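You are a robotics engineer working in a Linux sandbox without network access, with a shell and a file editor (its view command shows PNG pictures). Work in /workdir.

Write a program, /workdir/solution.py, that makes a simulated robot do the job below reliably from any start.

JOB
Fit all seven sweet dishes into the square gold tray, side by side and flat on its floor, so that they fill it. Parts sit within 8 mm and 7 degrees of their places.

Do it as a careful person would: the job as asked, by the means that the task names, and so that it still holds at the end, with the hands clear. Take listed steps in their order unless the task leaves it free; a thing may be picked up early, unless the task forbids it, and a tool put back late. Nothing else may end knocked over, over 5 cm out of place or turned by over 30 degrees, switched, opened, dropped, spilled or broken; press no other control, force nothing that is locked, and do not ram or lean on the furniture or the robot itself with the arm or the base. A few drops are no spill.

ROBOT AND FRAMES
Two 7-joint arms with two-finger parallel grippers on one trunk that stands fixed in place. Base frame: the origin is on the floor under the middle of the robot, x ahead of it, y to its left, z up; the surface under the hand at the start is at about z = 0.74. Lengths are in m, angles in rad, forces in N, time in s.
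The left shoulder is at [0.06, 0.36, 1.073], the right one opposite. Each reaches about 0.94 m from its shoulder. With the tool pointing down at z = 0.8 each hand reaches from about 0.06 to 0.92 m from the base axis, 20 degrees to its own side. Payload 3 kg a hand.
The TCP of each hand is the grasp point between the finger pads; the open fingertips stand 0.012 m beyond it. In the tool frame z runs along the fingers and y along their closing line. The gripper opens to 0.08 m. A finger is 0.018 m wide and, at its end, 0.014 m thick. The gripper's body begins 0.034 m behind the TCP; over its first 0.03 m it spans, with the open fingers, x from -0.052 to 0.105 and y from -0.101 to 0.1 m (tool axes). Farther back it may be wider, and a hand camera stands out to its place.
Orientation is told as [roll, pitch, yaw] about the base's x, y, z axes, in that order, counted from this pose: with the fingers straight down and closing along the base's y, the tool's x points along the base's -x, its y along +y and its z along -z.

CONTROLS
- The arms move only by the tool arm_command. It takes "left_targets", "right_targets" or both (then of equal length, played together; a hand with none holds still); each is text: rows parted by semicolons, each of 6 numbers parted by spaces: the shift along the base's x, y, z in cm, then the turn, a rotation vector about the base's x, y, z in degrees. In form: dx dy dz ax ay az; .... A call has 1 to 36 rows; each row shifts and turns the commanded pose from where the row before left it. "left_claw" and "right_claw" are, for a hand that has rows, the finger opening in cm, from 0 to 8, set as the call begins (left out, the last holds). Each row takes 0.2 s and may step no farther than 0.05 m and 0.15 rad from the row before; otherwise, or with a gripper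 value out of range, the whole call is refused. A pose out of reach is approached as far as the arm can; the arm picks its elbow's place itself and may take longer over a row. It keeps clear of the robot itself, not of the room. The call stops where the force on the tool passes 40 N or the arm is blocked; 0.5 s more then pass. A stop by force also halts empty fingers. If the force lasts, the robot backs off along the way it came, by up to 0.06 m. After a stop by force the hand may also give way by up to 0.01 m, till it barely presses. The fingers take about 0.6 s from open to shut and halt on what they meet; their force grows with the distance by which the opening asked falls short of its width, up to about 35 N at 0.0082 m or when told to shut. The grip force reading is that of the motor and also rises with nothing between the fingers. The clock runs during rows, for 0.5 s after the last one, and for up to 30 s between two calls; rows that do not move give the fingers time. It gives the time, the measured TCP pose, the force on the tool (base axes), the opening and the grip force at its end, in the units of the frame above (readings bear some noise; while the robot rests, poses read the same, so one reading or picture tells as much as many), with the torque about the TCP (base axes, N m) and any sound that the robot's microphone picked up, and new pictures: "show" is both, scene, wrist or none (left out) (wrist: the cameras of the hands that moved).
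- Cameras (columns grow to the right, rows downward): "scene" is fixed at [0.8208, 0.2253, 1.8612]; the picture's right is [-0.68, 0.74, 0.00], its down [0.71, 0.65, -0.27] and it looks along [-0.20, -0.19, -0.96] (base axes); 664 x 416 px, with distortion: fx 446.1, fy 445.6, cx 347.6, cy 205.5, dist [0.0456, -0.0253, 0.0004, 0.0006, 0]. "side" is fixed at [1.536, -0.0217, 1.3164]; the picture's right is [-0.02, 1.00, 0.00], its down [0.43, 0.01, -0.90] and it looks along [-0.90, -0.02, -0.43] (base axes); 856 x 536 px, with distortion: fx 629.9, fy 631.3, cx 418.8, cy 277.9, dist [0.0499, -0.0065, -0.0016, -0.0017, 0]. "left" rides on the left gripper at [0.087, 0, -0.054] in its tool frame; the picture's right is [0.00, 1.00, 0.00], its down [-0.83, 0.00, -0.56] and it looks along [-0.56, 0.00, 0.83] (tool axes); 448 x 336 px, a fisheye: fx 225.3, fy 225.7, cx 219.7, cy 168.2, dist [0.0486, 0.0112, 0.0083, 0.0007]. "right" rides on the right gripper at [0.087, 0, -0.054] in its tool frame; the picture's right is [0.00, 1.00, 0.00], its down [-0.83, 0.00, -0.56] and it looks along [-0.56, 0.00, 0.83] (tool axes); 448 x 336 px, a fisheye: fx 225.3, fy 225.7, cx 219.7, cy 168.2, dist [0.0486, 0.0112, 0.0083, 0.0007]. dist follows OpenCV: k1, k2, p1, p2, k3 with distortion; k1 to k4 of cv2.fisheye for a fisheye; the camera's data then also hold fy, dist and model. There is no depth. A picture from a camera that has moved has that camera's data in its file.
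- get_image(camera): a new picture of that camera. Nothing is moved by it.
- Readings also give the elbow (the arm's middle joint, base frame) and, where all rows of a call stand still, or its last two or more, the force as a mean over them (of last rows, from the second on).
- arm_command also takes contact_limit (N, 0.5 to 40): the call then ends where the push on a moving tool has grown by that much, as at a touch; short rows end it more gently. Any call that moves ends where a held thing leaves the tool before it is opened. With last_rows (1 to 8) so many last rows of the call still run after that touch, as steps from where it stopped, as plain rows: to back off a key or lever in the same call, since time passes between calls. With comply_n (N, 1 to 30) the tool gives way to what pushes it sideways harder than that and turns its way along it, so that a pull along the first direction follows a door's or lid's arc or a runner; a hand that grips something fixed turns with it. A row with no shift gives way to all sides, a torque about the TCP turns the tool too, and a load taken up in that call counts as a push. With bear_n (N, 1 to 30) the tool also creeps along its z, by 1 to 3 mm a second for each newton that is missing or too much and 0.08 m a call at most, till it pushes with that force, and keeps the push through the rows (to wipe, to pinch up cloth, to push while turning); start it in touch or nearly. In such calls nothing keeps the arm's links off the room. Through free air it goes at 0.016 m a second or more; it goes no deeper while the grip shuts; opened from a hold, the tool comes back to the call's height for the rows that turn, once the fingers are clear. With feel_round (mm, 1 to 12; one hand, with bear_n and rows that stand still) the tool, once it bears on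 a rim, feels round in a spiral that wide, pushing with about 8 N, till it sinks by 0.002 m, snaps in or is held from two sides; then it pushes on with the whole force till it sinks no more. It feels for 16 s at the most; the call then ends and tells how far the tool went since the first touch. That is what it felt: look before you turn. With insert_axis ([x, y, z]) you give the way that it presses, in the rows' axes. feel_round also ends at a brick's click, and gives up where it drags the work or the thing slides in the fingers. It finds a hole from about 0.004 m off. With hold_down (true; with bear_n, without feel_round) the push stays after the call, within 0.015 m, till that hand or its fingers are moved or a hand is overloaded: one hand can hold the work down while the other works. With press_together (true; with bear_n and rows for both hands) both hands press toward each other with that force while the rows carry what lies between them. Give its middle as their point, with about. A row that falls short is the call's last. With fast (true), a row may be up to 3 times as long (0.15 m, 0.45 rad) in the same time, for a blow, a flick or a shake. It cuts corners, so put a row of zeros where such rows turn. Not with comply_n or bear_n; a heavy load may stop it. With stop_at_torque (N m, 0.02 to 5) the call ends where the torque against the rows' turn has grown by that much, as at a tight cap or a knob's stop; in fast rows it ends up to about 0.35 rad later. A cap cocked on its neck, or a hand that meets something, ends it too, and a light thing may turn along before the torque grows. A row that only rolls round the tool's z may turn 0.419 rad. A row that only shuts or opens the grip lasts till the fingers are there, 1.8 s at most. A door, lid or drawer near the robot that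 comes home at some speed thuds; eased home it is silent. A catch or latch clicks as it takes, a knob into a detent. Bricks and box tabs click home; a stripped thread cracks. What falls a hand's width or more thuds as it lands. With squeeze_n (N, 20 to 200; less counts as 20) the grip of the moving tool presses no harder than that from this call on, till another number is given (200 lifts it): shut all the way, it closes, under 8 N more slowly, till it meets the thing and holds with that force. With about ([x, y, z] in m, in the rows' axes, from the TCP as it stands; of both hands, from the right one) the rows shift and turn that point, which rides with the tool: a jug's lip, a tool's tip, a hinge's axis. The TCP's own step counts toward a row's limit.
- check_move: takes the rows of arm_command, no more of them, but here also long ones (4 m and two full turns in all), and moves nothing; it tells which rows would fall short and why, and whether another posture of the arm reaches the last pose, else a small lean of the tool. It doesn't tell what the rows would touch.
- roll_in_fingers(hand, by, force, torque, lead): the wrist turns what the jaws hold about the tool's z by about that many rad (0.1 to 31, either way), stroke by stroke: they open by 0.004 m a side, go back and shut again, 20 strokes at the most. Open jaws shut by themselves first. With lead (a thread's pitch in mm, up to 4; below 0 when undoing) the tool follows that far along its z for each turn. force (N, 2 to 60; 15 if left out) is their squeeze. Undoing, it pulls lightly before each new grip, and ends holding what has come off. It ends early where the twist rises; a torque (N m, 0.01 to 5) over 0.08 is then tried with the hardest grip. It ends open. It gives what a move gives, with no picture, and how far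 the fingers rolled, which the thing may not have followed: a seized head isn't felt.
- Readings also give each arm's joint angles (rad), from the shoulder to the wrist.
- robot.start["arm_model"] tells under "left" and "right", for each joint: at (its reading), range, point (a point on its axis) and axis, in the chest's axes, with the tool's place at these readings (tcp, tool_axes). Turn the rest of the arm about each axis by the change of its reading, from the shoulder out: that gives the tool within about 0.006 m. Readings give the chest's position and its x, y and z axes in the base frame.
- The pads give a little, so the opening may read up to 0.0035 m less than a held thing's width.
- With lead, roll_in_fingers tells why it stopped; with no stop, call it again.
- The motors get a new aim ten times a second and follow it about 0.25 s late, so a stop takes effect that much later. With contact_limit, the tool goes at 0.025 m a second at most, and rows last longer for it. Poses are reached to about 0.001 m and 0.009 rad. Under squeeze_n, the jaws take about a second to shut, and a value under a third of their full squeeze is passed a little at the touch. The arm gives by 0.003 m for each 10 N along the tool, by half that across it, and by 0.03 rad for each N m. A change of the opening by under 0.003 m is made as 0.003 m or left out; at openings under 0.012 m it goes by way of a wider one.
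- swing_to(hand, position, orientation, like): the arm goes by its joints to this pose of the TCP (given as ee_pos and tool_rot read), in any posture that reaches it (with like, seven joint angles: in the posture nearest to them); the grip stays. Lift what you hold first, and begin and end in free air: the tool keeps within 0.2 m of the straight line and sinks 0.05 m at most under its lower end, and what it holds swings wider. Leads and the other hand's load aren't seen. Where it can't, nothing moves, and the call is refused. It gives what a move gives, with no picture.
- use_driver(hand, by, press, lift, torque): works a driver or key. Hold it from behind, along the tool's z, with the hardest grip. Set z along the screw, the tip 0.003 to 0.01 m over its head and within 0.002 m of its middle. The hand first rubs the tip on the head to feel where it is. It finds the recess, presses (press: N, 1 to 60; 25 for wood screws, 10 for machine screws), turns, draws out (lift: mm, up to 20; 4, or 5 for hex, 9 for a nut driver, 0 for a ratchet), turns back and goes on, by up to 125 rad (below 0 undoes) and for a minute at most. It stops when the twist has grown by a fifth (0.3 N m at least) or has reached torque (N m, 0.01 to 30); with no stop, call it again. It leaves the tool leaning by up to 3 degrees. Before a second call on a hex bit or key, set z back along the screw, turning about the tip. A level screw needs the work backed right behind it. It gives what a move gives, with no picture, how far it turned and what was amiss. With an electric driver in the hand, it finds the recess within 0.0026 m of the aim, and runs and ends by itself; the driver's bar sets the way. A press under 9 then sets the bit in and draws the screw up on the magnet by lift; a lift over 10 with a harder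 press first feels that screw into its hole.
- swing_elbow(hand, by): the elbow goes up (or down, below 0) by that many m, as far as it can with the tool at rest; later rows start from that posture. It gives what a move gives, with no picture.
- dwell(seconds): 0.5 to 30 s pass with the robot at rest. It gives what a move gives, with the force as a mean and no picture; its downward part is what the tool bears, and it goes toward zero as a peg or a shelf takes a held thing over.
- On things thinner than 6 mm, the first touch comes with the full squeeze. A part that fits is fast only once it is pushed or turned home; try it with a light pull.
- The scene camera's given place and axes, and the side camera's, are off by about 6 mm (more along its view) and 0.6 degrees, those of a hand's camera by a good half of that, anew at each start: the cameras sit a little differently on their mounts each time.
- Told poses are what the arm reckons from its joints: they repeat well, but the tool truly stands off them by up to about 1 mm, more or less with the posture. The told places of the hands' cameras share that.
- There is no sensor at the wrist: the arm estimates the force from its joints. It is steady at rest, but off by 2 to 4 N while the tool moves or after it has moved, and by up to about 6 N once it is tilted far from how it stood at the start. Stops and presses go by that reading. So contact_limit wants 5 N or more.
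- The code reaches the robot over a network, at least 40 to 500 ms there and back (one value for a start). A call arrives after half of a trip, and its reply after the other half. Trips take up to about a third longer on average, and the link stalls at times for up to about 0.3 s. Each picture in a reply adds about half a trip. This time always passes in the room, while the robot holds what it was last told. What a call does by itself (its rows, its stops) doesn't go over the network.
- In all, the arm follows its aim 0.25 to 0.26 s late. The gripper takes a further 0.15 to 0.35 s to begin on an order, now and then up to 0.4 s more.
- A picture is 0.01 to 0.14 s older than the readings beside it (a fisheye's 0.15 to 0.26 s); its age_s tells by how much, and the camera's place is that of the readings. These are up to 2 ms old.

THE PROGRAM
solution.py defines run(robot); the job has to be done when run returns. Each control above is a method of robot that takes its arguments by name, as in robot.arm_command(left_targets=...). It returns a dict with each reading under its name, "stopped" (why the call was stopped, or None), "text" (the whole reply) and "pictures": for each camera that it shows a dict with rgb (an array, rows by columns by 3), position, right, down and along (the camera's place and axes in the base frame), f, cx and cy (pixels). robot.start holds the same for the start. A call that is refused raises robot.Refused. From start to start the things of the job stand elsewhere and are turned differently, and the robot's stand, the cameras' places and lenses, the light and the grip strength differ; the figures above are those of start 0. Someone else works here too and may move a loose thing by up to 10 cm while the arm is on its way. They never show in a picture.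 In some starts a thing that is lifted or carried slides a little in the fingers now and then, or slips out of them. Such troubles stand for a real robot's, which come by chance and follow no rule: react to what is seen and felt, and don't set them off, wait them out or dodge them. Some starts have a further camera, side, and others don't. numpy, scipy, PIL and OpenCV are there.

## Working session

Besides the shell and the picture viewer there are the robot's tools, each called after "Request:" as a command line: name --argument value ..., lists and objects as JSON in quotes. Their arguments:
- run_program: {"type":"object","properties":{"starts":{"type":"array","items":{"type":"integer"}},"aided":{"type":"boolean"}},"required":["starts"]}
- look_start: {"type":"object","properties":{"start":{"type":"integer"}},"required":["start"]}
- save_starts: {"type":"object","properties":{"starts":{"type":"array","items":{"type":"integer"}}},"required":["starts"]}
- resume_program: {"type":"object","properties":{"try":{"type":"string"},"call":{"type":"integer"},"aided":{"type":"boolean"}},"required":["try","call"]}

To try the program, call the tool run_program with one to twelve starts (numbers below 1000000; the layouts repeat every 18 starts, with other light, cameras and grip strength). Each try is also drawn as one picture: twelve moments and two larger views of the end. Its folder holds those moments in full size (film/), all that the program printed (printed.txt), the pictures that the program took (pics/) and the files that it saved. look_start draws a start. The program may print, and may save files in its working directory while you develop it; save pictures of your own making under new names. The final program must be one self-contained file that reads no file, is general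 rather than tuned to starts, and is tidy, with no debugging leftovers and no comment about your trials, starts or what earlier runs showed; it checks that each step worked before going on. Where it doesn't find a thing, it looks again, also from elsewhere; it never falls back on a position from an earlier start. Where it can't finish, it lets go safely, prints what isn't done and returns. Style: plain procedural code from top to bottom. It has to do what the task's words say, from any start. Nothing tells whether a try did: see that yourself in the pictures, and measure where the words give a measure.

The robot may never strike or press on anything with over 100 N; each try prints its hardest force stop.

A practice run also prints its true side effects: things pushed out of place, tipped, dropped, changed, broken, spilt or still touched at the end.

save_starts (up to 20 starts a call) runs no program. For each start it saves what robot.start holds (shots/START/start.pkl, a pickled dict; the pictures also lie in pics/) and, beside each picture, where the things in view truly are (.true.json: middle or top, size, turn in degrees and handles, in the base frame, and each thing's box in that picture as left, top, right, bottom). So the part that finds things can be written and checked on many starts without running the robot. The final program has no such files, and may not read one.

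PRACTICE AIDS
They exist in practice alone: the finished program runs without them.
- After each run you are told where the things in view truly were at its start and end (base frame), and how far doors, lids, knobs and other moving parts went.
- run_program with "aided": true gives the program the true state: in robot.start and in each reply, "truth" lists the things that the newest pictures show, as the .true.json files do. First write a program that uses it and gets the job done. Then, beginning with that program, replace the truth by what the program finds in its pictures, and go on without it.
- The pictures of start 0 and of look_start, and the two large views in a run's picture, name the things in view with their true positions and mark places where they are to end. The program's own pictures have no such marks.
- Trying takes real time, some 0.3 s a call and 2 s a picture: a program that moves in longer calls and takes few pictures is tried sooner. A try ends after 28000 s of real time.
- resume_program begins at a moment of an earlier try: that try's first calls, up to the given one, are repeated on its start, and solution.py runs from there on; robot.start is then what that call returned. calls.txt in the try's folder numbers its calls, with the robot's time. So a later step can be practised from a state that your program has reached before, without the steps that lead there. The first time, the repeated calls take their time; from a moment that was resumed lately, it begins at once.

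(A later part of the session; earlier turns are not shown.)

View /workdir/runs/013_start16/film.png

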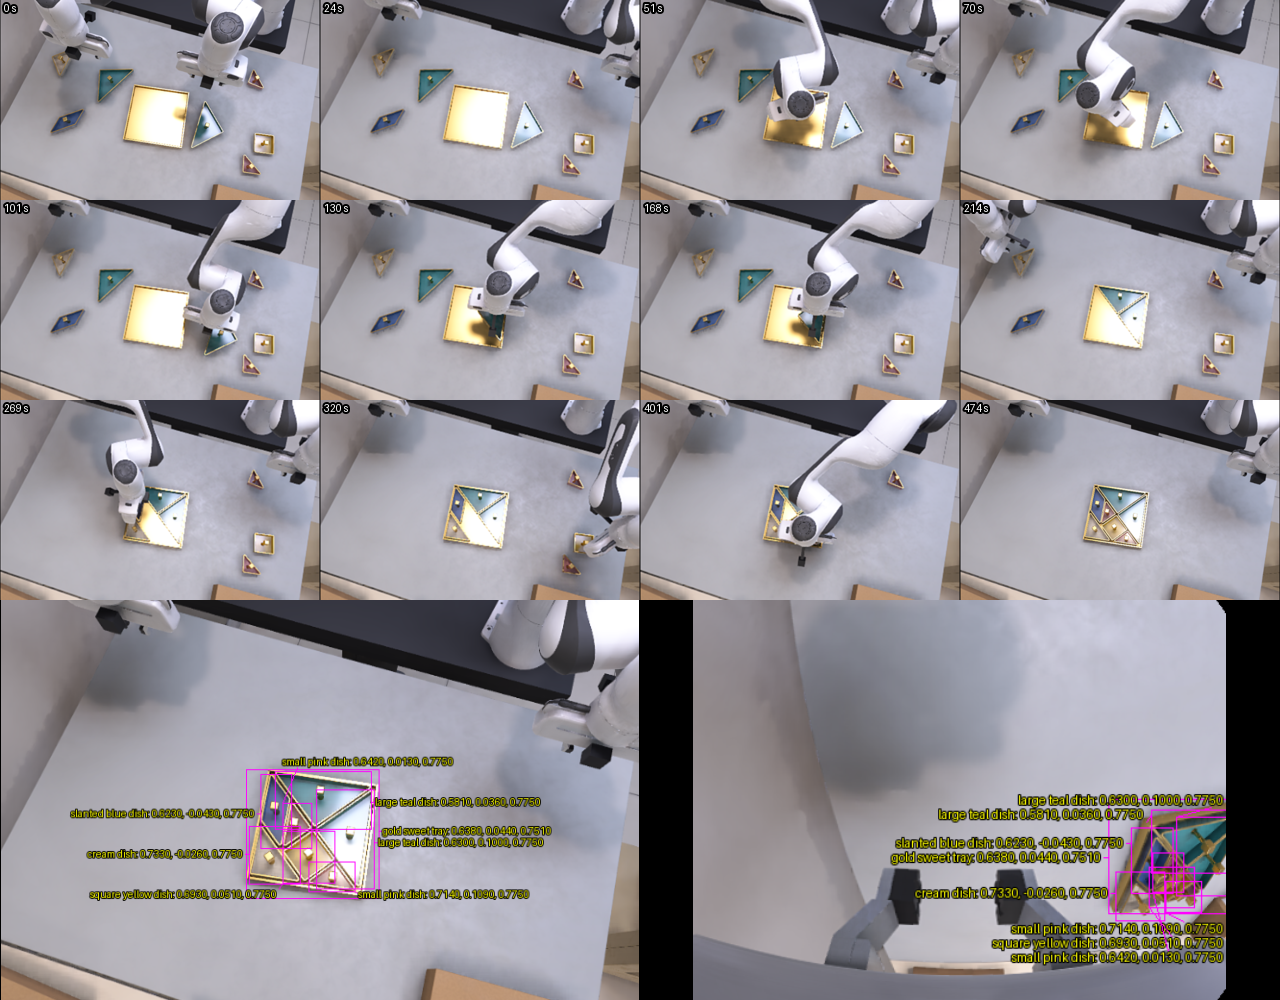

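```bash
cd /workdir; ls; ls runs | tail -30; wc -l dev/*.py; sed -n 1,420p dev/core.py
```

```text
dev
pics
runs
shots
solution.py
start0
view
002_start0
003_start0
004_start0
005_start0
006_start0
007_start0
008_start12
008_start17
008_start2
008_start3
009_start3
010_start6
011_start6
012_start17
012_start6
013_start1
013_start10
013_start11
013_start13
013_start14
013_start15
013_start16
013_start4
013_start5
013_start7
013_start8
013_start9
    17 dev/basic.py
  1215 dev/core.py
   966 dev/core_v1.py
  1165 dev/core_v2.py
    70 dev/det0.py
    34 dev/epi.py
    22 dev/exp1.py
    59 dev/exp_elbow.py
   103 dev/fit0.py
    18 dev/lib0.py
     5 dev/m2.py
     8 dev/mont.py
    12 dev/r.py
    15 dev/t_fp.py
    17 dev/t_group.py
    16 dev/t_insp.py
    14 dev/t_obst.py
    18 dev/t_obst2.py
    19 dev/t_ov.py
    10 dev/t_track.py
    31 dev/t_tray.py
    18 dev/t_wall.py
    36 dev/util.py
    93 dev/wrap.py
     7 dev/z.py
  3988 total
"""Fit the seven sweet dishes, a tangram, into the square gold tray.

The hand cameras survey the table and are calibrated on the tray. Each dish is then taken by its
knob, measured in the fingers above the tray, and lowered into the middle of the room left for it.
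Poses are 4 x 4 matrices in the base frame. A dish's origin is on its underside, below the knob.
"""
import itertools

import cv2
import numpy as np
from scipy.optimize import least_squares, minimize
from scipy.spatial.transform import Rotation

# ---------------------------------------------------------------- measures (m, rad)

TABLE_Z = 0.74
TRAY_HALF, TRAY_WALL, TRAY_HEIGHT, TRAY_FLOOR = 0.117, 0.004, 0.022, 0.008
DISH_HEIGHT, DISH_WALL, DISH_CORNER, DISH_PLAY = 0.025, 0.0036, 0.004, 0.001
KNOB, KNOB_Z, STEM_RADIUS, STEM_Z = 0.016, 0.046, 0.007, 0.005
UNIT = 0.055  # a quarter of the tangram's side
ROOT2 = np.sqrt(2)
CORNERS = {
    'large': [(-2, 0), (2, 0), (0, 2)],
    'medium': [(-ROOT2, 0), (ROOT2, 0), (0, ROOT2)],
    'small': [(-1, 0), (1, 0), (0, 1)],
    'square': [(0, 0), (ROOT2, 0), (ROOT2, ROOT2), (0, ROOT2)],
    'slanted': [(0, 0), (2, 0), (3, 1), (1, 1)],
    'back-slanted': [(1, 0), (3, 0), (2, 1), (0, 1)],
}
SYMMETRY = {'large': 1, 'medium': 1, 'small': 1, 'square': 4, 'slanted': 2, 'back-slanted': 2, 'tray': 4}
# The tangram's square: kind, middle in UNITs from the tray's middle, turn in degrees.
SLOTS = [('large', -4 / 3, 0, -90), ('large', 0, 4 / 3, 180), ('medium', 4 / 3, -4 / 3, -135),
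         ('slanted', -0.5, -1.5, 0), ('square', 1, 0, 45), ('small', 5 / 3, 1, 90), ('small', 0, -2 / 3, 0)]

HANDS = ('left', 'right')
SHOULDER = {'left': np.array([0.06, 0.36, 1.073]), 'right': np.array([0.06, -0.36, 1.073])}
ARM_LENGTH, WRIST_BACK, WRIST_ASIDE = 0.716, 0.207, 0.088
SIDE = {'left': 1, 'right': -1}
SPIN_MIDDLE, SPIN_RANGE = -np.pi / 4, 2.86  # of the last joint
DOWN = np.diag([-1.0, 1.0, -1.0, 1.0])
# Survey poses of the tool: x, y, z, pitch.
SURVEY = {'left': [(0.48, 0.44, 0.99, 0.25), (0.73, 0.44, 0.98, 0), (0.73, 0.16, 0.98, 0), (0.48, 0.16, 0.99, 0.25)],
          'right': [(0.48, -0.31, 0.99, 0.25), (0.73, -0.31, 0.98, 0), (0.73, -0.08, 0.98, 0), (0.48, -0.08, 0.99, 0.25)]}
# The underside of the gripper's body and of its camera, in the tool frame.
HAND_POINTS = np.array([(x, y, -0.034) for x in (-0.035, 0, 0.035) for y in np.linspace(-0.1, 0.1, 9)]
                       + [(x, y, -0.034) for x in (-0.052, 0.06, 0.085, 0.105) for y in (-0.025, 0, 0.025)])
OPENING_CM = 3.2
CARRY = TRAY_FLOOR + KNOB_Z + KNOB / 2 + 0.018  # a carried dish's underside, over the table


# ---------------------------------------------------------------- geometry

def pose_at(position=(0, 0, 0), turn=(0, 0, 0)):
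    pose = np.eye(4)
    pose[:3, :3] = Rotation.from_rotvec(turn).as_matrix()
    pose[:3, 3] = position
    return pose


def flat_pose(x, y, z, yaw):
    return pose_at((x, y, z), (0, 0, yaw))


def raised(pose, by):
    return pose_at((0, 0, by)) @ pose


def at_level(pose, z):
    return raised(pose, z - pose[2, 3])


def inverse(pose):
    return np.linalg.inv(pose)


def apply(pose, points):
    return points @ pose[:3, :3].T + pose[:3, 3]


def turn_of(pose):
    return Rotation.from_matrix(pose[:3, :3]).as_rotvec()


def yaw_of(pose):
    return np.arctan2(-pose[0, 1], pose[1, 1])


def tilt_of(pose):
    return np.arccos(np.clip(pose[2, 2], -1, 1))


def wrap(angle, period=2 * np.pi):
    return (angle + period / 2) % period - period / 2


def apart(a, b):
    """The distance and the angle between two poses."""
    return np.linalg.norm(a[:3, 3] - b[:3, 3]), np.linalg.norm(turn_of(inverse(a) @ b))


def at_height(points, z):
    return np.column_stack([points, np.full(len(points), z)])


def outward(polygon):
    along = np.roll(polygon, -1, 0) - polygon
    return along[:, ::-1] * (1, -1) / np.linalg.norm(along, axis=1, keepdims=True)


def inset(polygon, by):
    after = outward(polygon)
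    before = np.roll(after, 1, 0)
    return polygon - by * (before + after) / (1 + (before * after).sum(1, keepdims=True))


def rounded(polygon):
    angles = np.arctan2(*outward(polygon).T[::-1])
    points = []
    for centre, before, after in zip(inset(polygon, DISH_CORNER), np.roll(angles, 1), angles):
        arc = before + np.linspace(0, 1, 4) * wrap(after - before)
        points.append(centre + DISH_CORNER * np.column_stack([np.cos(arc), np.sin(arc)]))
    return np.vstack(points)


def distance_outside(points, polygon):
    """How far each point lies outside a convex polygon; below zero within it."""
    normals = outward(polygon)
    return (points @ normals.T - (polygon * normals).sum(1)).max(1)


SQUARE = np.array([(-1.0, -1.0), (1.0, -1.0), (1.0, 1.0), (-1.0, 1.0)])
OUTLINE = {kind: inset((np.array(corners) - np.mean(corners, 0)) * UNIT, DISH_PLAY) for kind, corners in CORNERS.items()}
OUTLINE['tray'] = SQUARE * TRAY_HALF
FOOT = {kind: rounded(polygon) for kind, polygon in OUTLINE.items()}


def footprint(kind, pose):
    return apply(pose, at_height(FOOT[kind], 0))[:, :2]


def gap_between(a, b):
    """The clear distance between two convex polygons; below zero where they overlap."""
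    return max(((q @ outward(p).T).min(0) - (p * outward(p)).sum(1)).max() for p, q in ((a, b), (b, a)))


OUTER, INNER, BASE, STEM = range(4)  # a rim's two edges, the lower edge of its wall, the round foot of the knob's stem


def edge_model(kind):
    """Points on a thing's edges, each with the level direction that leads away from the gold."""
    polygon, normals = OUTLINE[kind], outward(OUTLINE[kind])
    height, wall = (TRAY_HEIGHT, TRAY_WALL) if kind == 'tray' else (DISH_HEIGHT, DISH_WALL)
    bend = np.arccos((normals * np.roll(normals, 1, 0)).sum(1))
    margin = 0.001 + 0.005 * np.tan(bend / 2)
    rows = []
    for side, (a, b, normal) in enumerate(zip(polygon, np.roll(polygon, -1, 0), normals)):
        length = np.linalg.norm(b - a)
        first, last = margin[side], length - margin[(side + 1) % len(polygon)]
        for s in np.linspace(first, last, int((last - first) / 0.003)):
            point = a + (b - a) * s / length
            rows.append((*(point + 0.0002 * normal), height, *normal, 0, side, OUTER))
            rows.append((*(point - wall * normal), height, *-normal, 0, side, INNER))
            if kind == 'tray':
                rows.append((*(point - 0.0007 * normal), 0.0005, *normal, 0, side, BASE))
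    if kind == 'square':
        for angle in np.linspace(0, 2 * np.pi, 36, endpoint=False):
            normal = np.array([np.cos(angle), np.sin(angle)])
            rows.append((*(STEM_RADIUS * normal), STEM_Z, *normal, 0, len(polygon), STEM))
    rows = np.array(rows)
    return {'point': rows[:, :3], 'fall': rows[:, 3:6], 'side': rows[:, 6], 'role': rows[:, 7]}


EDGES = {kind: edge_model(kind) for kind in OUTLINE}


# ---------------------------------------------------------------- cameras

def to_pixels(view, local):
    """The pixels of points given in the camera's own frame."""
    k = view['dist']
    if view['fisheye']:
        radius = np.hypot(local[..., 0], local[..., 1]) + 1e-12
        angle = np.minimum(np.arctan2(radius, local[..., 2]), 1.5)
        a2 = angle * angle
        xy = local[..., :2] * (angle * (1 + a2 * (k[0] + a2 * (k[1] + a2 * (k[2] + a2 * k[3])))) / radius)[..., None]
    else:
        x, y = local[..., 0] / local[..., 2], local[..., 1] / local[..., 2]
        r2 = np.minimum(x * x + y * y, 1.5)
        gain = 1 + r2 * (k[0] + r2 * (k[1] + r2 * k[4]))
        xy = np.stack([x * gain + 2 * k[2] * x * y + k[3] * (r2 + 2 * x * x),
                       y * gain + 2 * k[3] * x * y + k[2] * (r2 + 2 * y * y)], -1)
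    return xy * view['focal'] + view['centre']


def project(view, points):
    return to_pixels(view, (points - view['pose'][:3, 3]) @ view['pose'][:3, :3])


def sample(image, pixels, mode=cv2.INTER_LINEAR):
    """The image's values at an array of pixels; NaN where it shows nothing."""
    grid = pixels.reshape(len(pixels), -1, 2).astype(np.float32)
    values = cv2.remap(image, grid, None, mode, borderMode=cv2.BORDER_CONSTANT, borderValue=(np.nan,) * 3)
    return values.reshape(pixels.shape[:-1] + image.shape[2:])


def blank_out(view, points):
    """Mark as unseen what lies behind these points of the tool's frame."""
    pixels = project(view, apply(view['tool'], np.array(points))).round().astype(np.int32)
    mask = cv2.fillConvexPoly(np.zeros(view['image'].shape[:2], np.uint8), cv2.convexHull(pixels), 1)
    view['image'][cv2.dilate(mask, np.ones((3, 3), np.uint8)) > 0] = np.nan


def blank_out_hand(view):
    """Mark the gripper's body, the fingers and the lens's dark corners as unseen."""
    rows, columns = np.indices(view['image'].shape[:2])
    body = project(view, apply(view['tool'], np.array([(0.022, y, -0.0335) for y in np.linspace(-0.13, 0.13, 15)])))
    view['image'][rows > np.interp(columns, *body.T) - 1.5] = np.nan
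    view['image'][np.hypot(columns - view['centre'][0], rows - view['centre'][1]) > 1.15 * view['focal'][0]] = np.nan
    for sign in (-1, 1):
        pad, back = sign * (view['width'] / 2 - 0.0005), sign * (view['width'] / 2 + 0.014)
        blank_out(view, list(itertools.product((-0.01, 0.01), (pad, back), (-0.012, 0.013))))
        blank_out(view, [(x, y + sign * dy, z) for x in (-0.012, 0.012) for y in (pad, back)
                         for dy, z in ((0.002, 0.002), (0.016, -0.018), (0.016, -0.036))])


def aim_view(job, view):
    """Give a view its camera's calibrated place, and the picture with the table's grey as white."""
    mount = job['mount'].get(view['camera'], np.zeros(6))
    view['pose'] = view['told'] @ pose_at(mount[:3], mount[3:])
    rgb = view['rgb'].astype(np.float32)
    pixels = rgb[::4, ::4].reshape(-1, 3)
    pixels = pixels[pixels.max(1) > np.percentile(pixels.max(1), 20)]
    colourfulness = np.ptp(pixels, axis=1) / (pixels.max(1) + 1)
    white = np.median(pixels[colourfulness <= np.percentile(colourfulness, 25)], 0)
    view['image'] = rgb / np.maximum(white, 1)
    if view['camera'] in HANDS:
        blank_out_hand(view)
    return view


def look(job, camera):
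    picture = job['robot'].get_image(camera=camera)['pictures'][camera]
    told = np.eye(4)
    told[:3, :3] = Rotation.from_matrix(np.column_stack([picture[k] for k in ('right', 'down', 'along')])).as_matrix()
    told[:3, 3] = picture['position']
    view = {'camera': camera, 'told': told, 'rgb': picture['rgb'], 'dist': picture['dist'],
            'fisheye': picture['model'] == 'fisheye', 'focal': np.array([picture['f'], picture['fy']]),
            'centre': np.array([picture['cx'], picture['cy']])}
    if camera in HANDS:
        view.update(tool=tool_pose(job, camera), width=job['reading'][camera + '_width'])
    return aim_view(job, view)


# ---------------------------------------------------------------- finding outlines

CELL = 0.002


def plane_points(plane, half, cell):
    x, y = np.meshgrid(np.arange(-half[0], half[0], cell), np.arange(-half[1], half[1], cell))
    return apply(plane, np.stack([x, y, np.zeros_like(x)], -1))


def goldness(image):
    return (image @ (0.5, 0.5, -1.0) / np.sqrt(image.mean(-1) + 0.1)).astype(np.float32)


def gold_map(views, plane, half):
    """How golden each cell of a plane looks, from the views that see it best; NaN where none does."""
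    points = plane_points(plane, half, CELL)
    total, weights = np.zeros(points.shape[:2]), np.zeros(points.shape[:2])
    for view in views:
        gold = sample(goldness(view['image']), project(view, points))
        rays = view['pose'][:3, 3] - points
        weight = np.isfinite(gold) * (rays @ plane[:3, 2] / np.linalg.norm(rays, axis=-1) ** 2) ** 8
        total += weight * np.nan_to_num(gold)
        weights += weight
    return (total / np.where(weights > 0, weights, np.nan)).astype(np.float32)


def running_sums(gold, direction, border):
    """Sums along lines of the evidence for a rim that faces this way: for a step, and for a ridge."""
    rows, columns = gold.shape
    size = int(np.hypot(rows, columns)) + 4
    c, s = np.cos(direction), np.sin(direction)
    warp = np.array([[c, -s, (columns - (c - s) * size) / 2], [s, c, (rows - (s + c) * size) / 2]])
    turned = cv2.warpAffine(gold, warp, (size, size), flags=cv2.INTER_LINEAR | cv2.WARP_INVERSE_MAP, borderValue=np.nan)
    turned = (turned + np.roll(turned, 1, 0) + np.roll(turned, -1, 0)) / 3
    outside = np.nan_to_num(np.clip((turned - np.roll(turned, -3, 1)) / 0.10, -0.5, 1), nan=0.3)
    inside = np.nan_to_num(np.clip((turned - np.roll(turned, 3, 1)) / 0.06, -0.5, 1), nan=0.3)
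    warp[:, 2] += border
    return [cv2.warpAffine(np.cumsum(evidence, 0), warp, (columns + 2 * border, rows + 2 * border),
                           borderMode=cv2.BORDER_REPLICATE) for evidence in (outside, (outside + inside) / 2)]


def find_outlines(views, kinds, plane, half, count):
    """The likeliest poses, best first, of things of these kinds whose rims lie in the plane."""
    gold = gold_map(views, plane, half)
    rows, columns = gold.shape
    border = int(1.5 * TRAY_HALF / CELL)
    best = {kind: np.full(gold.shape, -1, np.float32) for kind in kinds}
    best_yaw = {kind: np.zeros(gold.shape) for kind in kinds}
    for base in np.radians(np.arange(0, 45, 3)):  # all sides run at multiples of 45 degrees
        sums = [running_sums(gold, base + eighth * np.pi / 4, border) for eighth in range(8)]
        for kind in kinds:
            rim = inset(OUTLINE[kind], DISH_WALL / 2)
            for yaw in base + np.arange(8 // SYMMETRY[kind]) * np.pi / 4:
                corners = apply(flat_pose(0, 0, 0, yaw), at_height(rim, 0))[:, :2] / CELL
                sides = []
                for a, b, normal in zip(corners, np.roll(corners, -1, 0), outward(corners)):
                    eighth = round((np.arctan2(normal[1], normal[0]) - base) / (np.pi / 4)) % 8
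                    image = sums[eighth][kind not in ('square', 'tray')]
                    length = np.linalg.norm(b - a)
                    ends = [cv2.getRectSubPix(image, (columns, rows),
                                              a + (b - a) * s / length + border + ((columns - 1) / 2, (rows - 1) / 2))
                            for s in (3.5, length - 3.5)]
                    sides.append((ends[1] - ends[0]) / np.float32(length - 7))
                score = (np.mean(sides, 0) + np.min(sides, 0)) / 2
                best_yaw[kind][score > best[kind]] = yaw
                np.maximum(best[kind], score, out=best[kind])
    found = []
    for kind in kinds:
        height = EDGES[kind]['point'][0, 2]
        for _ in range(count):
            row, column = np.unravel_index(best[kind].argmax(), gold.shape)
            pose = plane @ flat_pose(column * CELL - half[0], row * CELL - half[1], -height, best_yaw[kind][row, column])
            found.append({'kind': kind, 'pose': pose, 'likeness': float(best[kind][row, column])})
            best[kind][max(row - 6, 0):row + 7, max(column - 6, 0):column + 7] = -1
    return sorted(found, key=lambda thing: -thing['likeness'])


# ---------------------------------------------------------------- fitting rims to pictures

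def blocked(points, eye, polygon, low, high):
    """Which of the lines of sight from the points to the eye pass through an upright prism."""
    normals = np.vstack([at_height(outward(polygon), 0), (0, 0, -1), (0, 0, 1)])
    offsets = np.append((polygon * outward(polygon)).sum(1), (-low, high))
    rate = (eye - points) @ normals.T + 1e-12
    crossing = (offsets - points @ normals.T) / rate
    return np.where(rate < 0, crossing, 0).max(1).clip(0) < np.where(rate > 0, crossing, 1).min(1).clip(max=1)


def hidden(points, eye, thing, others):
    """Which points of a thing its own knob or another dish hides."""
    result = np.zeros(len(points), bool)
    for dish in [thing] + [other for other in others if other is not thing]:
        if dish['kind'] == 'tray' or np.linalg.norm(dish['pose'][:2, 3] - thing['pose'][:2, 3]) > 0.32:
            continue
        into = inverse(dish['pose'])
        local, local_eye = apply(into, points), apply(into, eye)
        result |= blocked(local, local_eye, SQUARE * (KNOB / 2 + 0.002), KNOB_Z - 0.010, KNOB_Z + 0.010)
        result |= blocked(local, local_eye, SQUARE * 0.005, 0, KNOB_Z)
        if dish is not thing:
            result |= blocked(local, local_eye, inset(OUTLINE[dish['kind']], -0.0005), 0, DISH_HEIGHT + 0.0005)
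    return result


def visible_edges(thing, view, others):
    """The points of a thing's edges that should show in a view, with the colour channels that show each."""
    edges, pose, eye = EDGES[thing['kind']], thing['pose'], view['pose'][:3, 3]
    points, fall, role = apply(pose, edges['point']), edges['fall'] @ pose[:3, :3].T, edges['role']
    rays = eye - points
    rise = np.maximum(rays @ pose[:3, 2], 1e-6)
    facing = (rays * fall).sum(1) / rise  # above zero where the wall below the edge is seen
    slant = np.linalg.norm(rays, axis=1) / rise
    use = (np.abs(facing) < 1.5) & (slant < np.where(role == STEM, 1.6, 3)) & ~hidden(points, eye, thing, others)
    silhouette = (role == OUTER) & (facing < 0.05)
    for tray in (other for other in others if other['kind'] == 'tray' and thing['kind'] != 'tray'):
        behind = points - rays * ((points[:, 2] - tray['pose'][2, 3] - TRAY_HEIGHT) / rays[:, 2])[:, None]
        use &= ~silhouette | (np.abs(apply(inverse(tray['pose']), behind)[:, :2]).max(1) > TRAY_HALF + 0.004)
    gains = np.tile((1.0, 0, 0, 0), (len(points), 1))
    if thing['kind'] == 'square':
        gains[~silhouette] = (0, 0.3, 1.5, 0)
        gains[role == STEM] = (0, 0, 0, 1)
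    if thing['kind'] == 'tray':  # seen at a glancing angle, its polished wall mirrors the table
        gains[role == INNER] = (0, 1, 0, 0)
        use &= np.select([role == OUTER, role == BASE], [facing < 0.35, facing > 0.3], np.abs(facing - 0.25) < 0.75)
    return points[use], fall[use], gains[use], edges['side'][use]


def colour_channels(strips):
    """Measures in which gold exceeds what lies beside it: yellowness, brightness, hue and redness."""
    red, green, blue = np.moveaxis(strips, 2, 0)
    light = np.nanmean(strips, axis=(1, 2))[:, None] + 0.15
    return np.stack([((red + green) / 2 - blue) / light, (red - 0.4 * green) / light,
                     (red - green) / (np.abs(red - blue) + 0.02), (red - 1.3 * green) / light], 2)


def measure_edges(thing, view, others, reach):
    """For each visible edge point: its offset in pixels to the nearest fitting edge, and that one's strength."""
    points, fall, gains, side = visible_edges(thing, view, others)
    if not len(points):
        return None
    pixels = project(view, points)
    slopes = np.stack([(project(view, points + 1e-5 * axis) - pixels) / 1e-5 for axis in np.eye(3)], 2)
    along = np.einsum('nij,nj->ni', slopes, np.cross(thing['pose'][:3, 2], fall))
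    along /= np.linalg.norm(along, axis=1, keepdims=True)
    across = along[:, ::-1] * (1, -1)
    across *= np.sign(np.einsum('ni,nij,nj->n', across, slopes, fall))[:, None]
    steps = np.arange(-reach - 1, reach + 1.1, 0.5)
    strip = sample(view['image'], pixels[:, None, None] + steps[:, None, None] * across[:, None, None]
                   + np.arange(-2, 3)[:, None] * along[:, None, None], cv2.INTER_CUBIC).mean(2)
    seen = np.isfinite(strip[:, len(steps) // 2 - 4:len(steps) // 2 + 5]).all((1, 2))
    if not seen.any():
        return None
    strip, rows = strip[seen], np.arange(seen.sum())
    profile = colour_channels(strip) * gains[seen, None]
    drop = np.nan_to_num(profile[:, :-2] - profile[:, 2:]).max(2)
    before, middle, after = drop[:, :-2], drop[:, 1:-1], drop[:, 2:]
    peaks = np.where((middle >= before) & (middle > after), middle.clip(0), 0)
    k = (np.sqrt(peaks) * np.exp(-0.5 * (steps[2:-2] / reach) ** 2)).argmax(1)
    bend = np.minimum(before - 2 * middle + after, -1e-9)[rows, k]
    offset = steps[2:-2][k] + (0.25 * (before - after)[rows, k] / bend).clip(-0.5, 0.5)
    return {'point': points[seen], 'offset': offset, 'strength': peaks[rows, k], 'side': side[seen],
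            'gradient': np.einsum('ni,nij->nj', across, slopes)[seen], 'pixel': pixels[seen], 'across': across[seen]}


def motion_slopes(edges, frame):
    """How each edge's offset changes as its point shifts along, and turns about, a frame's axes."""
    gradient, axes = edges['gradient'], frame[:3, :3]
```

```bash
cd /workdir; sed -n 420,830p dev/core.py
```

```text
    gradient, axes = edges['gradient'], frame[:3, :3]
    return np.hstack([gradient @ axes, np.cross(edges['point'] - frame[:3, 3], gradient) @ axes])


def fit(job, things, views, play, reaches, others, frame=None, calibrate=False):
    """Move things by about `play` till their rims lie on the edges: each in its own axes, or as one in a frame's."""
    starts = [thing['pose'] for thing in things]
    frames = starts if frame is None else [frame]
    cameras = HANDS if calibrate else ()
    sigma = np.concatenate([play] * len(frames) + [(0.005,) * 3 + (0.01,) * 3] * len(cameras))
    state = np.concatenate([np.zeros(6 * len(frames))] + [job['mount'][hand] for hand in cameras])
    for reach in reaches:
        normal, pull = np.diag(sigma ** -2.0), -state / sigma ** 2
        for (i, thing), view in itertools.product(enumerate(things), views):
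            edges, k = measure_edges(thing, view, others, reach), i % len(frames)
            if edges is None:
                continue
            slopes, index = motion_slopes(edges, frames[k] @ pose_at(state[6 * k:6 * k + 3])), 6 * k + np.arange(6)
            if view['camera'] in cameras:
                slopes = np.hstack([slopes, -motion_slopes(edges, view['pose'])])
                index = np.append(index, 6 * (len(frames) + cameras.index(view['camera'])) + np.arange(6))
            weight = (edges['strength'] / 0.05).clip(0, 1) ** 2 / (1 + (4 * edges['offset'] / reach) ** 2)
            normal[np.ix_(index, index)] += slopes.T @ (slopes * weight[:, None])
            pull[index] += slopes.T @ (weight * edges['offset'])
        state = state + np.linalg.solve(normal, pull)
        changes = [pose_at(change[:3], change[3:]) for change in state.reshape(-1, 6)]
        for thing, start, (base, change) in zip(things, starts, itertools.cycle(zip(frames, changes))):
            thing['pose'] = base @ change @ inverse(base) @ start
        for hand, mount in zip(cameras, state.reshape(-1, 6)[len(frames):]):
            job['mount'][hand] = mount
            for view in (view for view in views if view['camera'] == hand):
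                view['pose'] = view['told'] @ pose_at(mount[:3], mount[3:])


def support(thing, views, others):
    """How well the pictures bear a pose out, from 0 to 1, and on how many edge points that rests."""
    sides, hits = [np.zeros(0)], [np.zeros(0, bool)]
    for view in views:
        edges = measure_edges(thing, view, others, 4)
        if edges is not None:
            leeway = 1 + 0.0003 * np.linalg.norm(edges['gradient'], axis=1)
            sides.append(edges['side'])
            hits.append((np.abs(edges['offset']) < leeway) & (edges['strength'] > 0.015))
    sides, hits = np.concatenate(sides), np.concatenate(hits)
    if len(hits) < 20:
        return 0.0, len(hits)
    shares = [(hits[sides == side].sum() + 5 * hits.mean()) / ((sides == side).sum() + 5) for side in set(sides)]
    return float((hits.mean() + min(shares)) / 2), len(hits)


FIXED = 1e-6
SLIDING = np.array([0.01, 0.01, FIXED, FIXED, FIXED, 0.1])  # flat on what it stands on
RESTING = np.array([0.0006, 0.0006, FIXED, FIXED, FIXED, 0.008])
FREE = np.array([0.01, 0.01, 0.01, 0.2, 0.2, 0.1])
IN_FINGERS = np.array([0.002, 0.0003, 0.002, 0.008, 0.08, 0.008])
WIDE, NARROW = (10, 10, 7, 5, 3, 2, 2), (4, 3, 2, 2)
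SURE = 0.6


def best_fit(job, kind, poses, views, play, reaches, others, frame=None, least_points=0):
    """Fit a thing from each of these poses; gives the result that the views bear out best."""
    things = [{'kind': kind, 'pose': pose} for pose in poses]
    for thing in things:
        fit(job, [thing], views, play, reaches, others, frame)
        thing['support'], thing['points'] = support(thing, views, others)
    return max((thing for thing in things if thing['points'] >= least_points),
               key=lambda thing: thing['support'], default={'support': 0, 'points': 0})


# ---------------------------------------------------------------- moving

def tool_pose(job, hand):
    pose = np.eye(4)
    pose[:3, :3] = Rotation.from_euler('xyz', job['reading'][hand + '_tool_rot']).as_matrix()
    pose[:3, 3] = job['reading'][hand + '_ee_pos']
    return pose @ DOWN


def tool_down(position, yaw=0.0, pitch=0.0):
    return flat_pose(*position, yaw) @ pose_at(turn=(0, pitch, 0)) @ DOWN


def bearing(hand, pose):
    """The direction from the shoulder to a pose."""
    away = pose[:3, 3] - SHOULDER[hand]
    return np.arctan2(away[1], away[0])


def spin(hand, pose):
    """About how far the tool is turned from where the last joint's mid-range would put it."""
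    return wrap(yaw_of(pose) - bearing(hand, pose) - SIDE[hand] * SPIN_MIDDLE)


def stretch(hand, pose):
    """The distance from the shoulder to the wrist at a pose of the tool."""
    away = apply(pose, np.array([0, 0, -WRIST_BACK])) - SHOULDER[hand]
    along = away @ pose[:3, 2]
    return np.hypot(along, np.sqrt(away @ away - along ** 2) - WRIST_ASIDE)


def posture(job, hand, goal):
    """Joint angles for a pose of the tool, with the elbow up and a little inward, away from the room's walls."""
    start = job['robot'].start
    model = start['arm_model'][hand]
    tool = pose_at(model['tcp'], Rotation.from_matrix(np.transpose(model['tool_axes'])).as_rotvec())

    def errors(angles):
        pose = pose_at(start['chest position'])
        for change, point, axis in zip(angles - model['at'], np.array(model['point']), np.array(model['axis'])):
            pose = pose @ pose_at(point, axis * change) @ pose_at(-point)
        error = inverse(goal) @ pose @ tool
        return [*error[:3, 3], *turn_of(error), 0.01 * (angles[2] + 0.25 * np.tanh(3 * angles[1]))]

    low, high = np.transpose(model['range']) + [[0.05], [-0.05]]
    guess = [-SIDE[hand] * bearing(hand, goal), 0.3, 0, 2, 0, 0.9, SPIN_MIDDLE + SIDE[hand] * spin(hand, goal)]
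    return least_squares(errors, np.clip(guess, low + 0.01, high - 0.01), bounds=(low, high)).x


def rows_between(hand, start, goal, step, turn_step):
    """Rows along the straight line, turning the way round that the last joint allows, and the pose they end at.

    The robot takes rows in hundredths, so each row makes up for the rounding of those before it.
    """
    twist = spin(hand, goal) + bearing(hand, goal) - spin(hand, start) - bearing(hand, start)
    lean = turn_of(flat_pose(0, 0, 0, -twist) @ goal @ inverse(start))
    shift = goal[:3, 3] - start[:3, 3]
    count = int(max(np.linalg.norm(shift) / step, (abs(twist) + np.linalg.norm(lean)) / turn_step)) + 1
    rows, pose = [], start
    for part in np.arange(1, count + 1) / count:
        turn = turn_of(flat_pose(0, 0, 0, twist * part) @ pose_at(turn=lean * part) @ start @ inverse(pose))
        row = np.round([*(100 * (start[:3, 3] + shift * part - pose[:3, 3])), *np.degrees(turn)], 2)
        pose = pose_at(pose[:3, 3] + row[:3] / 100, turn_of(pose_at(turn=np.radians(row[3:])) @ pose))
        rows.append(' '.join(f'{value:.2f}' for value in row))
    return rows, pose


def can_follow(job, hand, poses):
    """Whether the arm can go through these poses from where it stands."""
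    poses = [job['aim'][hand]] + poses
    rows = [row for a, b in zip(poses, poses[1:]) for row in rows_between(hand, a, b, 0.3, 1.0)[0]]
    return 'fall short' not in job['robot'].check_move(**{hand + '_targets': ';'.join(rows)})['text']


STILL = '0 0 0 0 0 0'


def play_rows(job, hand, rows, **options):
    """Tells whether the rows ran to their end; if not, the robot goes on from where the tool stands."""
    for first in range(0, len(rows), 36):
        job['reading'] = job['robot'].arm_command(**{hand + '_targets': ';'.join(rows[first:first + 36])}, **options)
        if job['reading']['stopped'] or 'out of reach' in job['reading']['text']:
            job['aim'][hand] = tool_pose(job, hand)
            return False
    return True


def move(job, hand, goal, step=0.04, **options):
    """Go straight to a pose and come to rest; tells whether the tool got there."""
    rows, aim = rows_between(hand, job['aim'][hand], goal, step, 0.14)
    if not play_rows(job, hand, rows + [STILL] * 2, **options):
        return False
    error = inverse(aim) @ tool_pose(job, hand)
    job['aim'][hand] = aim @ pose_at(error[:3, 3] / 4, turn_of(error) / 4)  # wears off what a stop left over
    return np.linalg.norm(error[:3, 3]) < 0.004 and np.linalg.norm(turn_of(error)) < 0.04


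def creep(job, hand, goal, step=0.002):
    """Go slowly to a pose, and stop at a touch."""
    return move(job, hand, goal, step, contact_limit=8)


def set_fingers(job, hand, opening_cm):
    play_rows(job, hand, [STILL], **{hand + '_claw': opening_cm})


def holds_knob(job, hand):
    return abs(job['reading'][hand + '_width'] - KNOB) < 0.004


def travel_height(job):
    return job['table'] + CARRY + KNOB_Z + 0.03


def rise(job, hand, height):
    pose = job['aim'][hand]
    return pose[2, 3] > height - 0.005 or move(job, hand, at_level(pose, height))


def swing(job, hand, goal):
    """Take an empty hand to a pose by the joints, so that the elbow ends where it should."""
    angles = Rotation.from_matrix((goal @ DOWN)[:3, :3]).as_euler('xyz')
    try:
        job['reading'] = job['robot'].swing_to(hand=hand, position=goal[:3, 3].tolist(), orientation=angles.tolist(),
                                               like=posture(job, hand, goal).tolist())
    except job['robot'].Refused:
        return move(job, hand, goal)
    there = not job['reading']['stopped'] and apart(tool_pose(job, hand), goal)[0] < 0.004
    job['aim'][hand] = goal if there else tool_pose(job, hand)
    return there


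def park(job, hand):
    goal = tool_down((0.41, job['middle'] + 0.42 * SIDE[hand], TABLE_Z + 0.22))
    if apart(job['aim'][hand], goal)[0] > 0.01:
        rise(job, hand, travel_height(job))
        swing(job, hand, goal)


def travel(job, hand, goal):
    """Take a hand to a pose, above all things on the way, with the other hand out of the way."""
    park(job, HANDS[1 - HANDS.index(hand)])
    above = at_level(goal, max(goal[2, 3], travel_height(job)))
    return (rise(job, hand, travel_height(job)) and (move if job['held'] else swing)(job, hand, above)
            and move(job, hand, goal))


# ---------------------------------------------------------------- surveying

TABLE_HALF = (0.38, 0.68)


def table_plane(job, height):
    return pose_at((0.6, 0.04, job['table'] + height))


def others_than(job, thing):
    """The other things whose places are known."""
    return [other for other in [job['tray']] + job['dishes'] if other is not thing and not other['lost']]


def near_views(thing, views):
    return [view for view in views if np.linalg.norm(view['pose'][:2, 3] - thing['pose'][:2, 3]) < 0.36]


def clearance(thing, others):
    """The least distance, seen from above, between a thing and any of the others."""
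    foot = footprint(thing['kind'], thing['pose'])
    return min((gap_between(foot, footprint(other['kind'], other['pose'])) for other in others), default=1.0)


def sweep(job, yaw):
    """Views of the whole table from both hands."""
    views = []
    for hand in HANDS:
        for x, y, z, pitch in SURVEY[hand]:
            travel(job, hand, tool_down((x, y, z), yaw, pitch))
            views.append(look(job, hand))
    return views


def circle_tray(job):
    """Views of the tray with each hand turned various ways; they tell how the cameras sit on the hands."""
    views = []
    for hand in HANDS[::-1]:
        middle = job['tray']['pose'][:3, 3]
        for yaw, height, pitch in ((-1.3, 0.19, 0.15), (0.0, 0.15, 0.3), (1.3, 0.19, 0.15)):
            travel(job, hand, tool_down(middle + (0, 0, height), bearing(hand, job['tray']['pose']) + yaw, pitch))
            views.append(look(job, hand))
    return views


def find_dishes(job, views):
    """The dishes that stand on the table, the surest first, no more of a kind than the set has."""
    found = [dish for dish in find_outlines(views, list(CORNERS), table_plane(job, DISH_HEIGHT), TABLE_HALF, 4)
             if dish['likeness'] > 0.3 and clearance(dish, [job['tray']]) > -0.004]
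    for dish in found:
        dish.update(best_fit(job, dish['kind'], [dish['pose']], near_views(dish, views), SLIDING, NARROW * 2, [job['tray']]))
    wanted, dishes = [kind for kind, *_ in SLOTS], []
    for dish in sorted(found, key=lambda dish: -dish['support'] - dish['likeness']):
        family = dish['kind'].replace('back-', '')
        if dish['support'] > 0.5 and family in wanted and clearance(dish, dishes) > -0.004:
            wanted.remove(family)
            dishes.append({**dish, 'lost': False, 'seated': False, 'tries': 0, 'searches': 0, 'failed': []})
    return dishes


def find_obstacles(job, views):
    """Places where every view shows something other than the table at the height of the gripper's body."""
    points = plane_points(table_plane(job, 0.09), (0.5, 0.8), 0.01)
    golds = np.array([sample(goldness(view['image']), project(view, points)) for view in views])
    solid = np.isfinite(golds).any(0) & (np.nan_to_num(golds, nan=1).min(0) > 0.12)
    solid = cv2.morphologyEx(solid.astype(np.uint8), cv2.MORPH_CLOSE, np.ones((3, 3), np.uint8))
    solid = cv2.morphologyEx(solid, cv2.MORPH_OPEN, np.ones((7, 7), np.uint8))
    places = points[solid > cv2.erode(solid, np.ones((3, 3), np.uint8))][:, :2]
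    return places[distance_outside(places, footprint('tray', job['tray']['pose'])) > 0.04]


def survey(job, yaw):
    """Find the tray, the seven dishes and what stands in the way; tells whether all were found."""
    job.update(table=TABLE_Z, mount={hand: np.zeros(6) for hand in HANDS}, dishes=[])
    views = sweep(job, yaw)
    tray = find_outlines(views, ['tray'], table_plane(job, TRAY_HEIGHT), TABLE_HALF, 1)[0]
    if tray['likeness'] < 0.4:
        return False
    job['tray'] = tray = {**tray, 'lost': False, 'searches': 0}
    job['middle'] = np.clip(tray['pose'][1, 3], -0.1, 0.12)
    views += circle_tray(job)
    play = np.array([0.01, 0.01, 0.002, FIXED, FIXED, 0.1])
    fit(job, [tray], near_views(tray, views), play, (14, 14) + WIDE, [], calibrate=True)
    job['table'] = tray['pose'][2, 3]
    views = [aim_view(job, view) for view in views]
    job['dishes'] = find_dishes(job, views)
    things = [tray] + job['dishes']
    fit(job, things, views, play * (1, 1, 0.2, 1, 1, 1), NARROW, things, calibrate=True)
    job['table'] = tray['pose'][2, 3]
    job['obstacles'] = find_obstacles(job, views + [look(job, 'scene')])
    feet = np.vstack([footprint(thing['kind'], thing['pose']) for thing in things])
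    job['area'] = feet.min(0), feet.max(0)
    return len(job['dishes']) == len(SLOTS) and support(tray, near_views(tray, views), things)[0] > 0.75


# ---------------------------------------------------------------- keeping track

def confirm(job, thing, views, play, reaches):
    """Measure a thing anew from its last pose: True if it is there, False if not, None if the views can't tell."""
    others = others_than(job, thing)
    should_show = support(thing, views, others)[1] >= 40
    best = best_fit(job, thing['kind'], [thing['pose']], views, play, reaches, others)
    if best['support'] > SURE:
        thing['pose'] = best['pose']
        return True
    return False if should_show and best['support'] < 0.4 else None


def lose(thing):
    thing.update(lost=True, seated=False)


def shift_tray(job, pose):
    """Take a new pose for the tray; the dishes in it go along."""
    for dish in job['dishes']:
        if dish['seated']:
            dish['pose'] = pose @ inverse(job['tray']['pose']) @ dish['pose']
    job['tray']['pose'] = pose


def watch_tray(job, views):
    """Measure the tray and the dishes in it anew, as one piece; tells whether none of them is missed."""
    tray, seated = job['tray'], [dish for dish in job['dishes'] if dish['seated']]
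    group = [dict(thing) for thing in [tray] + seated]
    around = group + [dish for dish in job['dishes'] if not dish['seated'] and not dish['lost']]
    fit(job, group, views, RESTING, NARROW, around, tray['pose'])
    scores, counts = np.transpose([support(thing, views, around) for thing in group])
    if counts.sum() >= 40 and scores @ counts < 0.4 * counts.sum():
        print('The tray is no longer seen where it was.')
        lose(tray)
        return False
    if scores @ counts > SURE * counts.sum():
        shift_tray(job, group[0]['pose'])
    doubted = [dish for dish, score in zip(seated, scores[1:]) if score < 0.8]
    missed = [dish for dish in doubted if confirm(job, dish, views, RESTING, NARROW) is False]
    for dish in missed:
        print(f"The {dish['kind']} dish is no longer seen in its place in the tray.")
        lose(dish)
    return not missed


def ground_at(job, place):
    """The height of the table at a place, or of the tray's floor."""
    in_tray = np.abs(apply(inverse(job['tray']['pose']), place)[:2]).max() < TRAY_HALF
    return job['table'] + TRAY_FLOOR * in_tray


def levelled(job, pose):
    """The pose that a dish comes to if it settles flat on what lies below it."""
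    return flat_pose(*pose[:2, 3], ground_at(job, pose[:3, 3]), yaw_of(pose))


def stands(job, dish):
    """Whether a dish's whole underside is down on the table or the tray's floor."""
    heights = apply(dish['pose'], at_height(FOOT[dish['kind']], 0))[:, 2] - ground_at(job, dish['pose'][:3, 3])
    return heights.min() < 0.003 and heights.max() < 0.006


def is_in_slot(job, dish):
    error = inverse(job['tray']['pose'] @ dish['slot']) @ dish['pose']
    return (stands(job, dish) and np.linalg.norm(apply(error, np.array([0, 0, DISH_HEIGHT]))[:2]) < 0.005
            and abs(wrap(yaw_of(error), 2 * np.pi / SYMMETRY[dish['kind']])) < 0.07)


def views_of(job, place, height, turns):
    """Views of a place, turned by these angles from straight outward: from the hand at work, else the nearer."""
    held = job['held']
    hand = held['hand'] if held else min(HANDS, key=lambda hand: np.linalg.norm(SHOULDER[hand][:2] - place[:2]))
    away = place[:2] - SHOULDER[hand][:2]
    spot = SHOULDER[hand][:2] + away * np.clip(np.linalg.norm(away), 0.36, 0.74) / np.linalg.norm(away)
    spot[1] = np.clip(spot[1], job['area'][0][1] + 0.1, job['area'][1][1])
    views = []
    for turn in turns:
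        travel(job, hand, tool_down((*spot, job['table'] + height), np.arctan2(away[1], away[0]) + turn, 0.15))
        views.append(look(job, hand))
        if held:
            blank_out(views[-1], apply(held['grip'], np.vstack([EDGES[held['kind']]['point'] * (1.1, 1.1, z) for z in (0, 1)])))
    return views


def refind_tray(job, views, place):
    """Look for the tray in views of the area round a place."""
    found = find_outlines(views, ['tray'], pose_at((*place[:2], job['table'] + TRAY_HEIGHT)), (0.3, 0.3), 3)
    best = best_fit(job, 'tray', [tray['pose'] for tray in found], views, SLIDING, WIDE, [], least_points=200)
    if best['support'] < SURE:
        return False
    turn = yaw_of(inverse(job['tray']['pose']) @ best['pose'])
    shift_tray(job, best['pose'] @ flat_pose(0, 0, 0, wrap(turn, np.pi / 2) - turn))
    job['tray'].update(lost=False, searches=0)
    return True


def refind_dish(job, dish, views, place):
    """Look for a dish in views of the area round a place."""
    others = others_than(job, dish)
```

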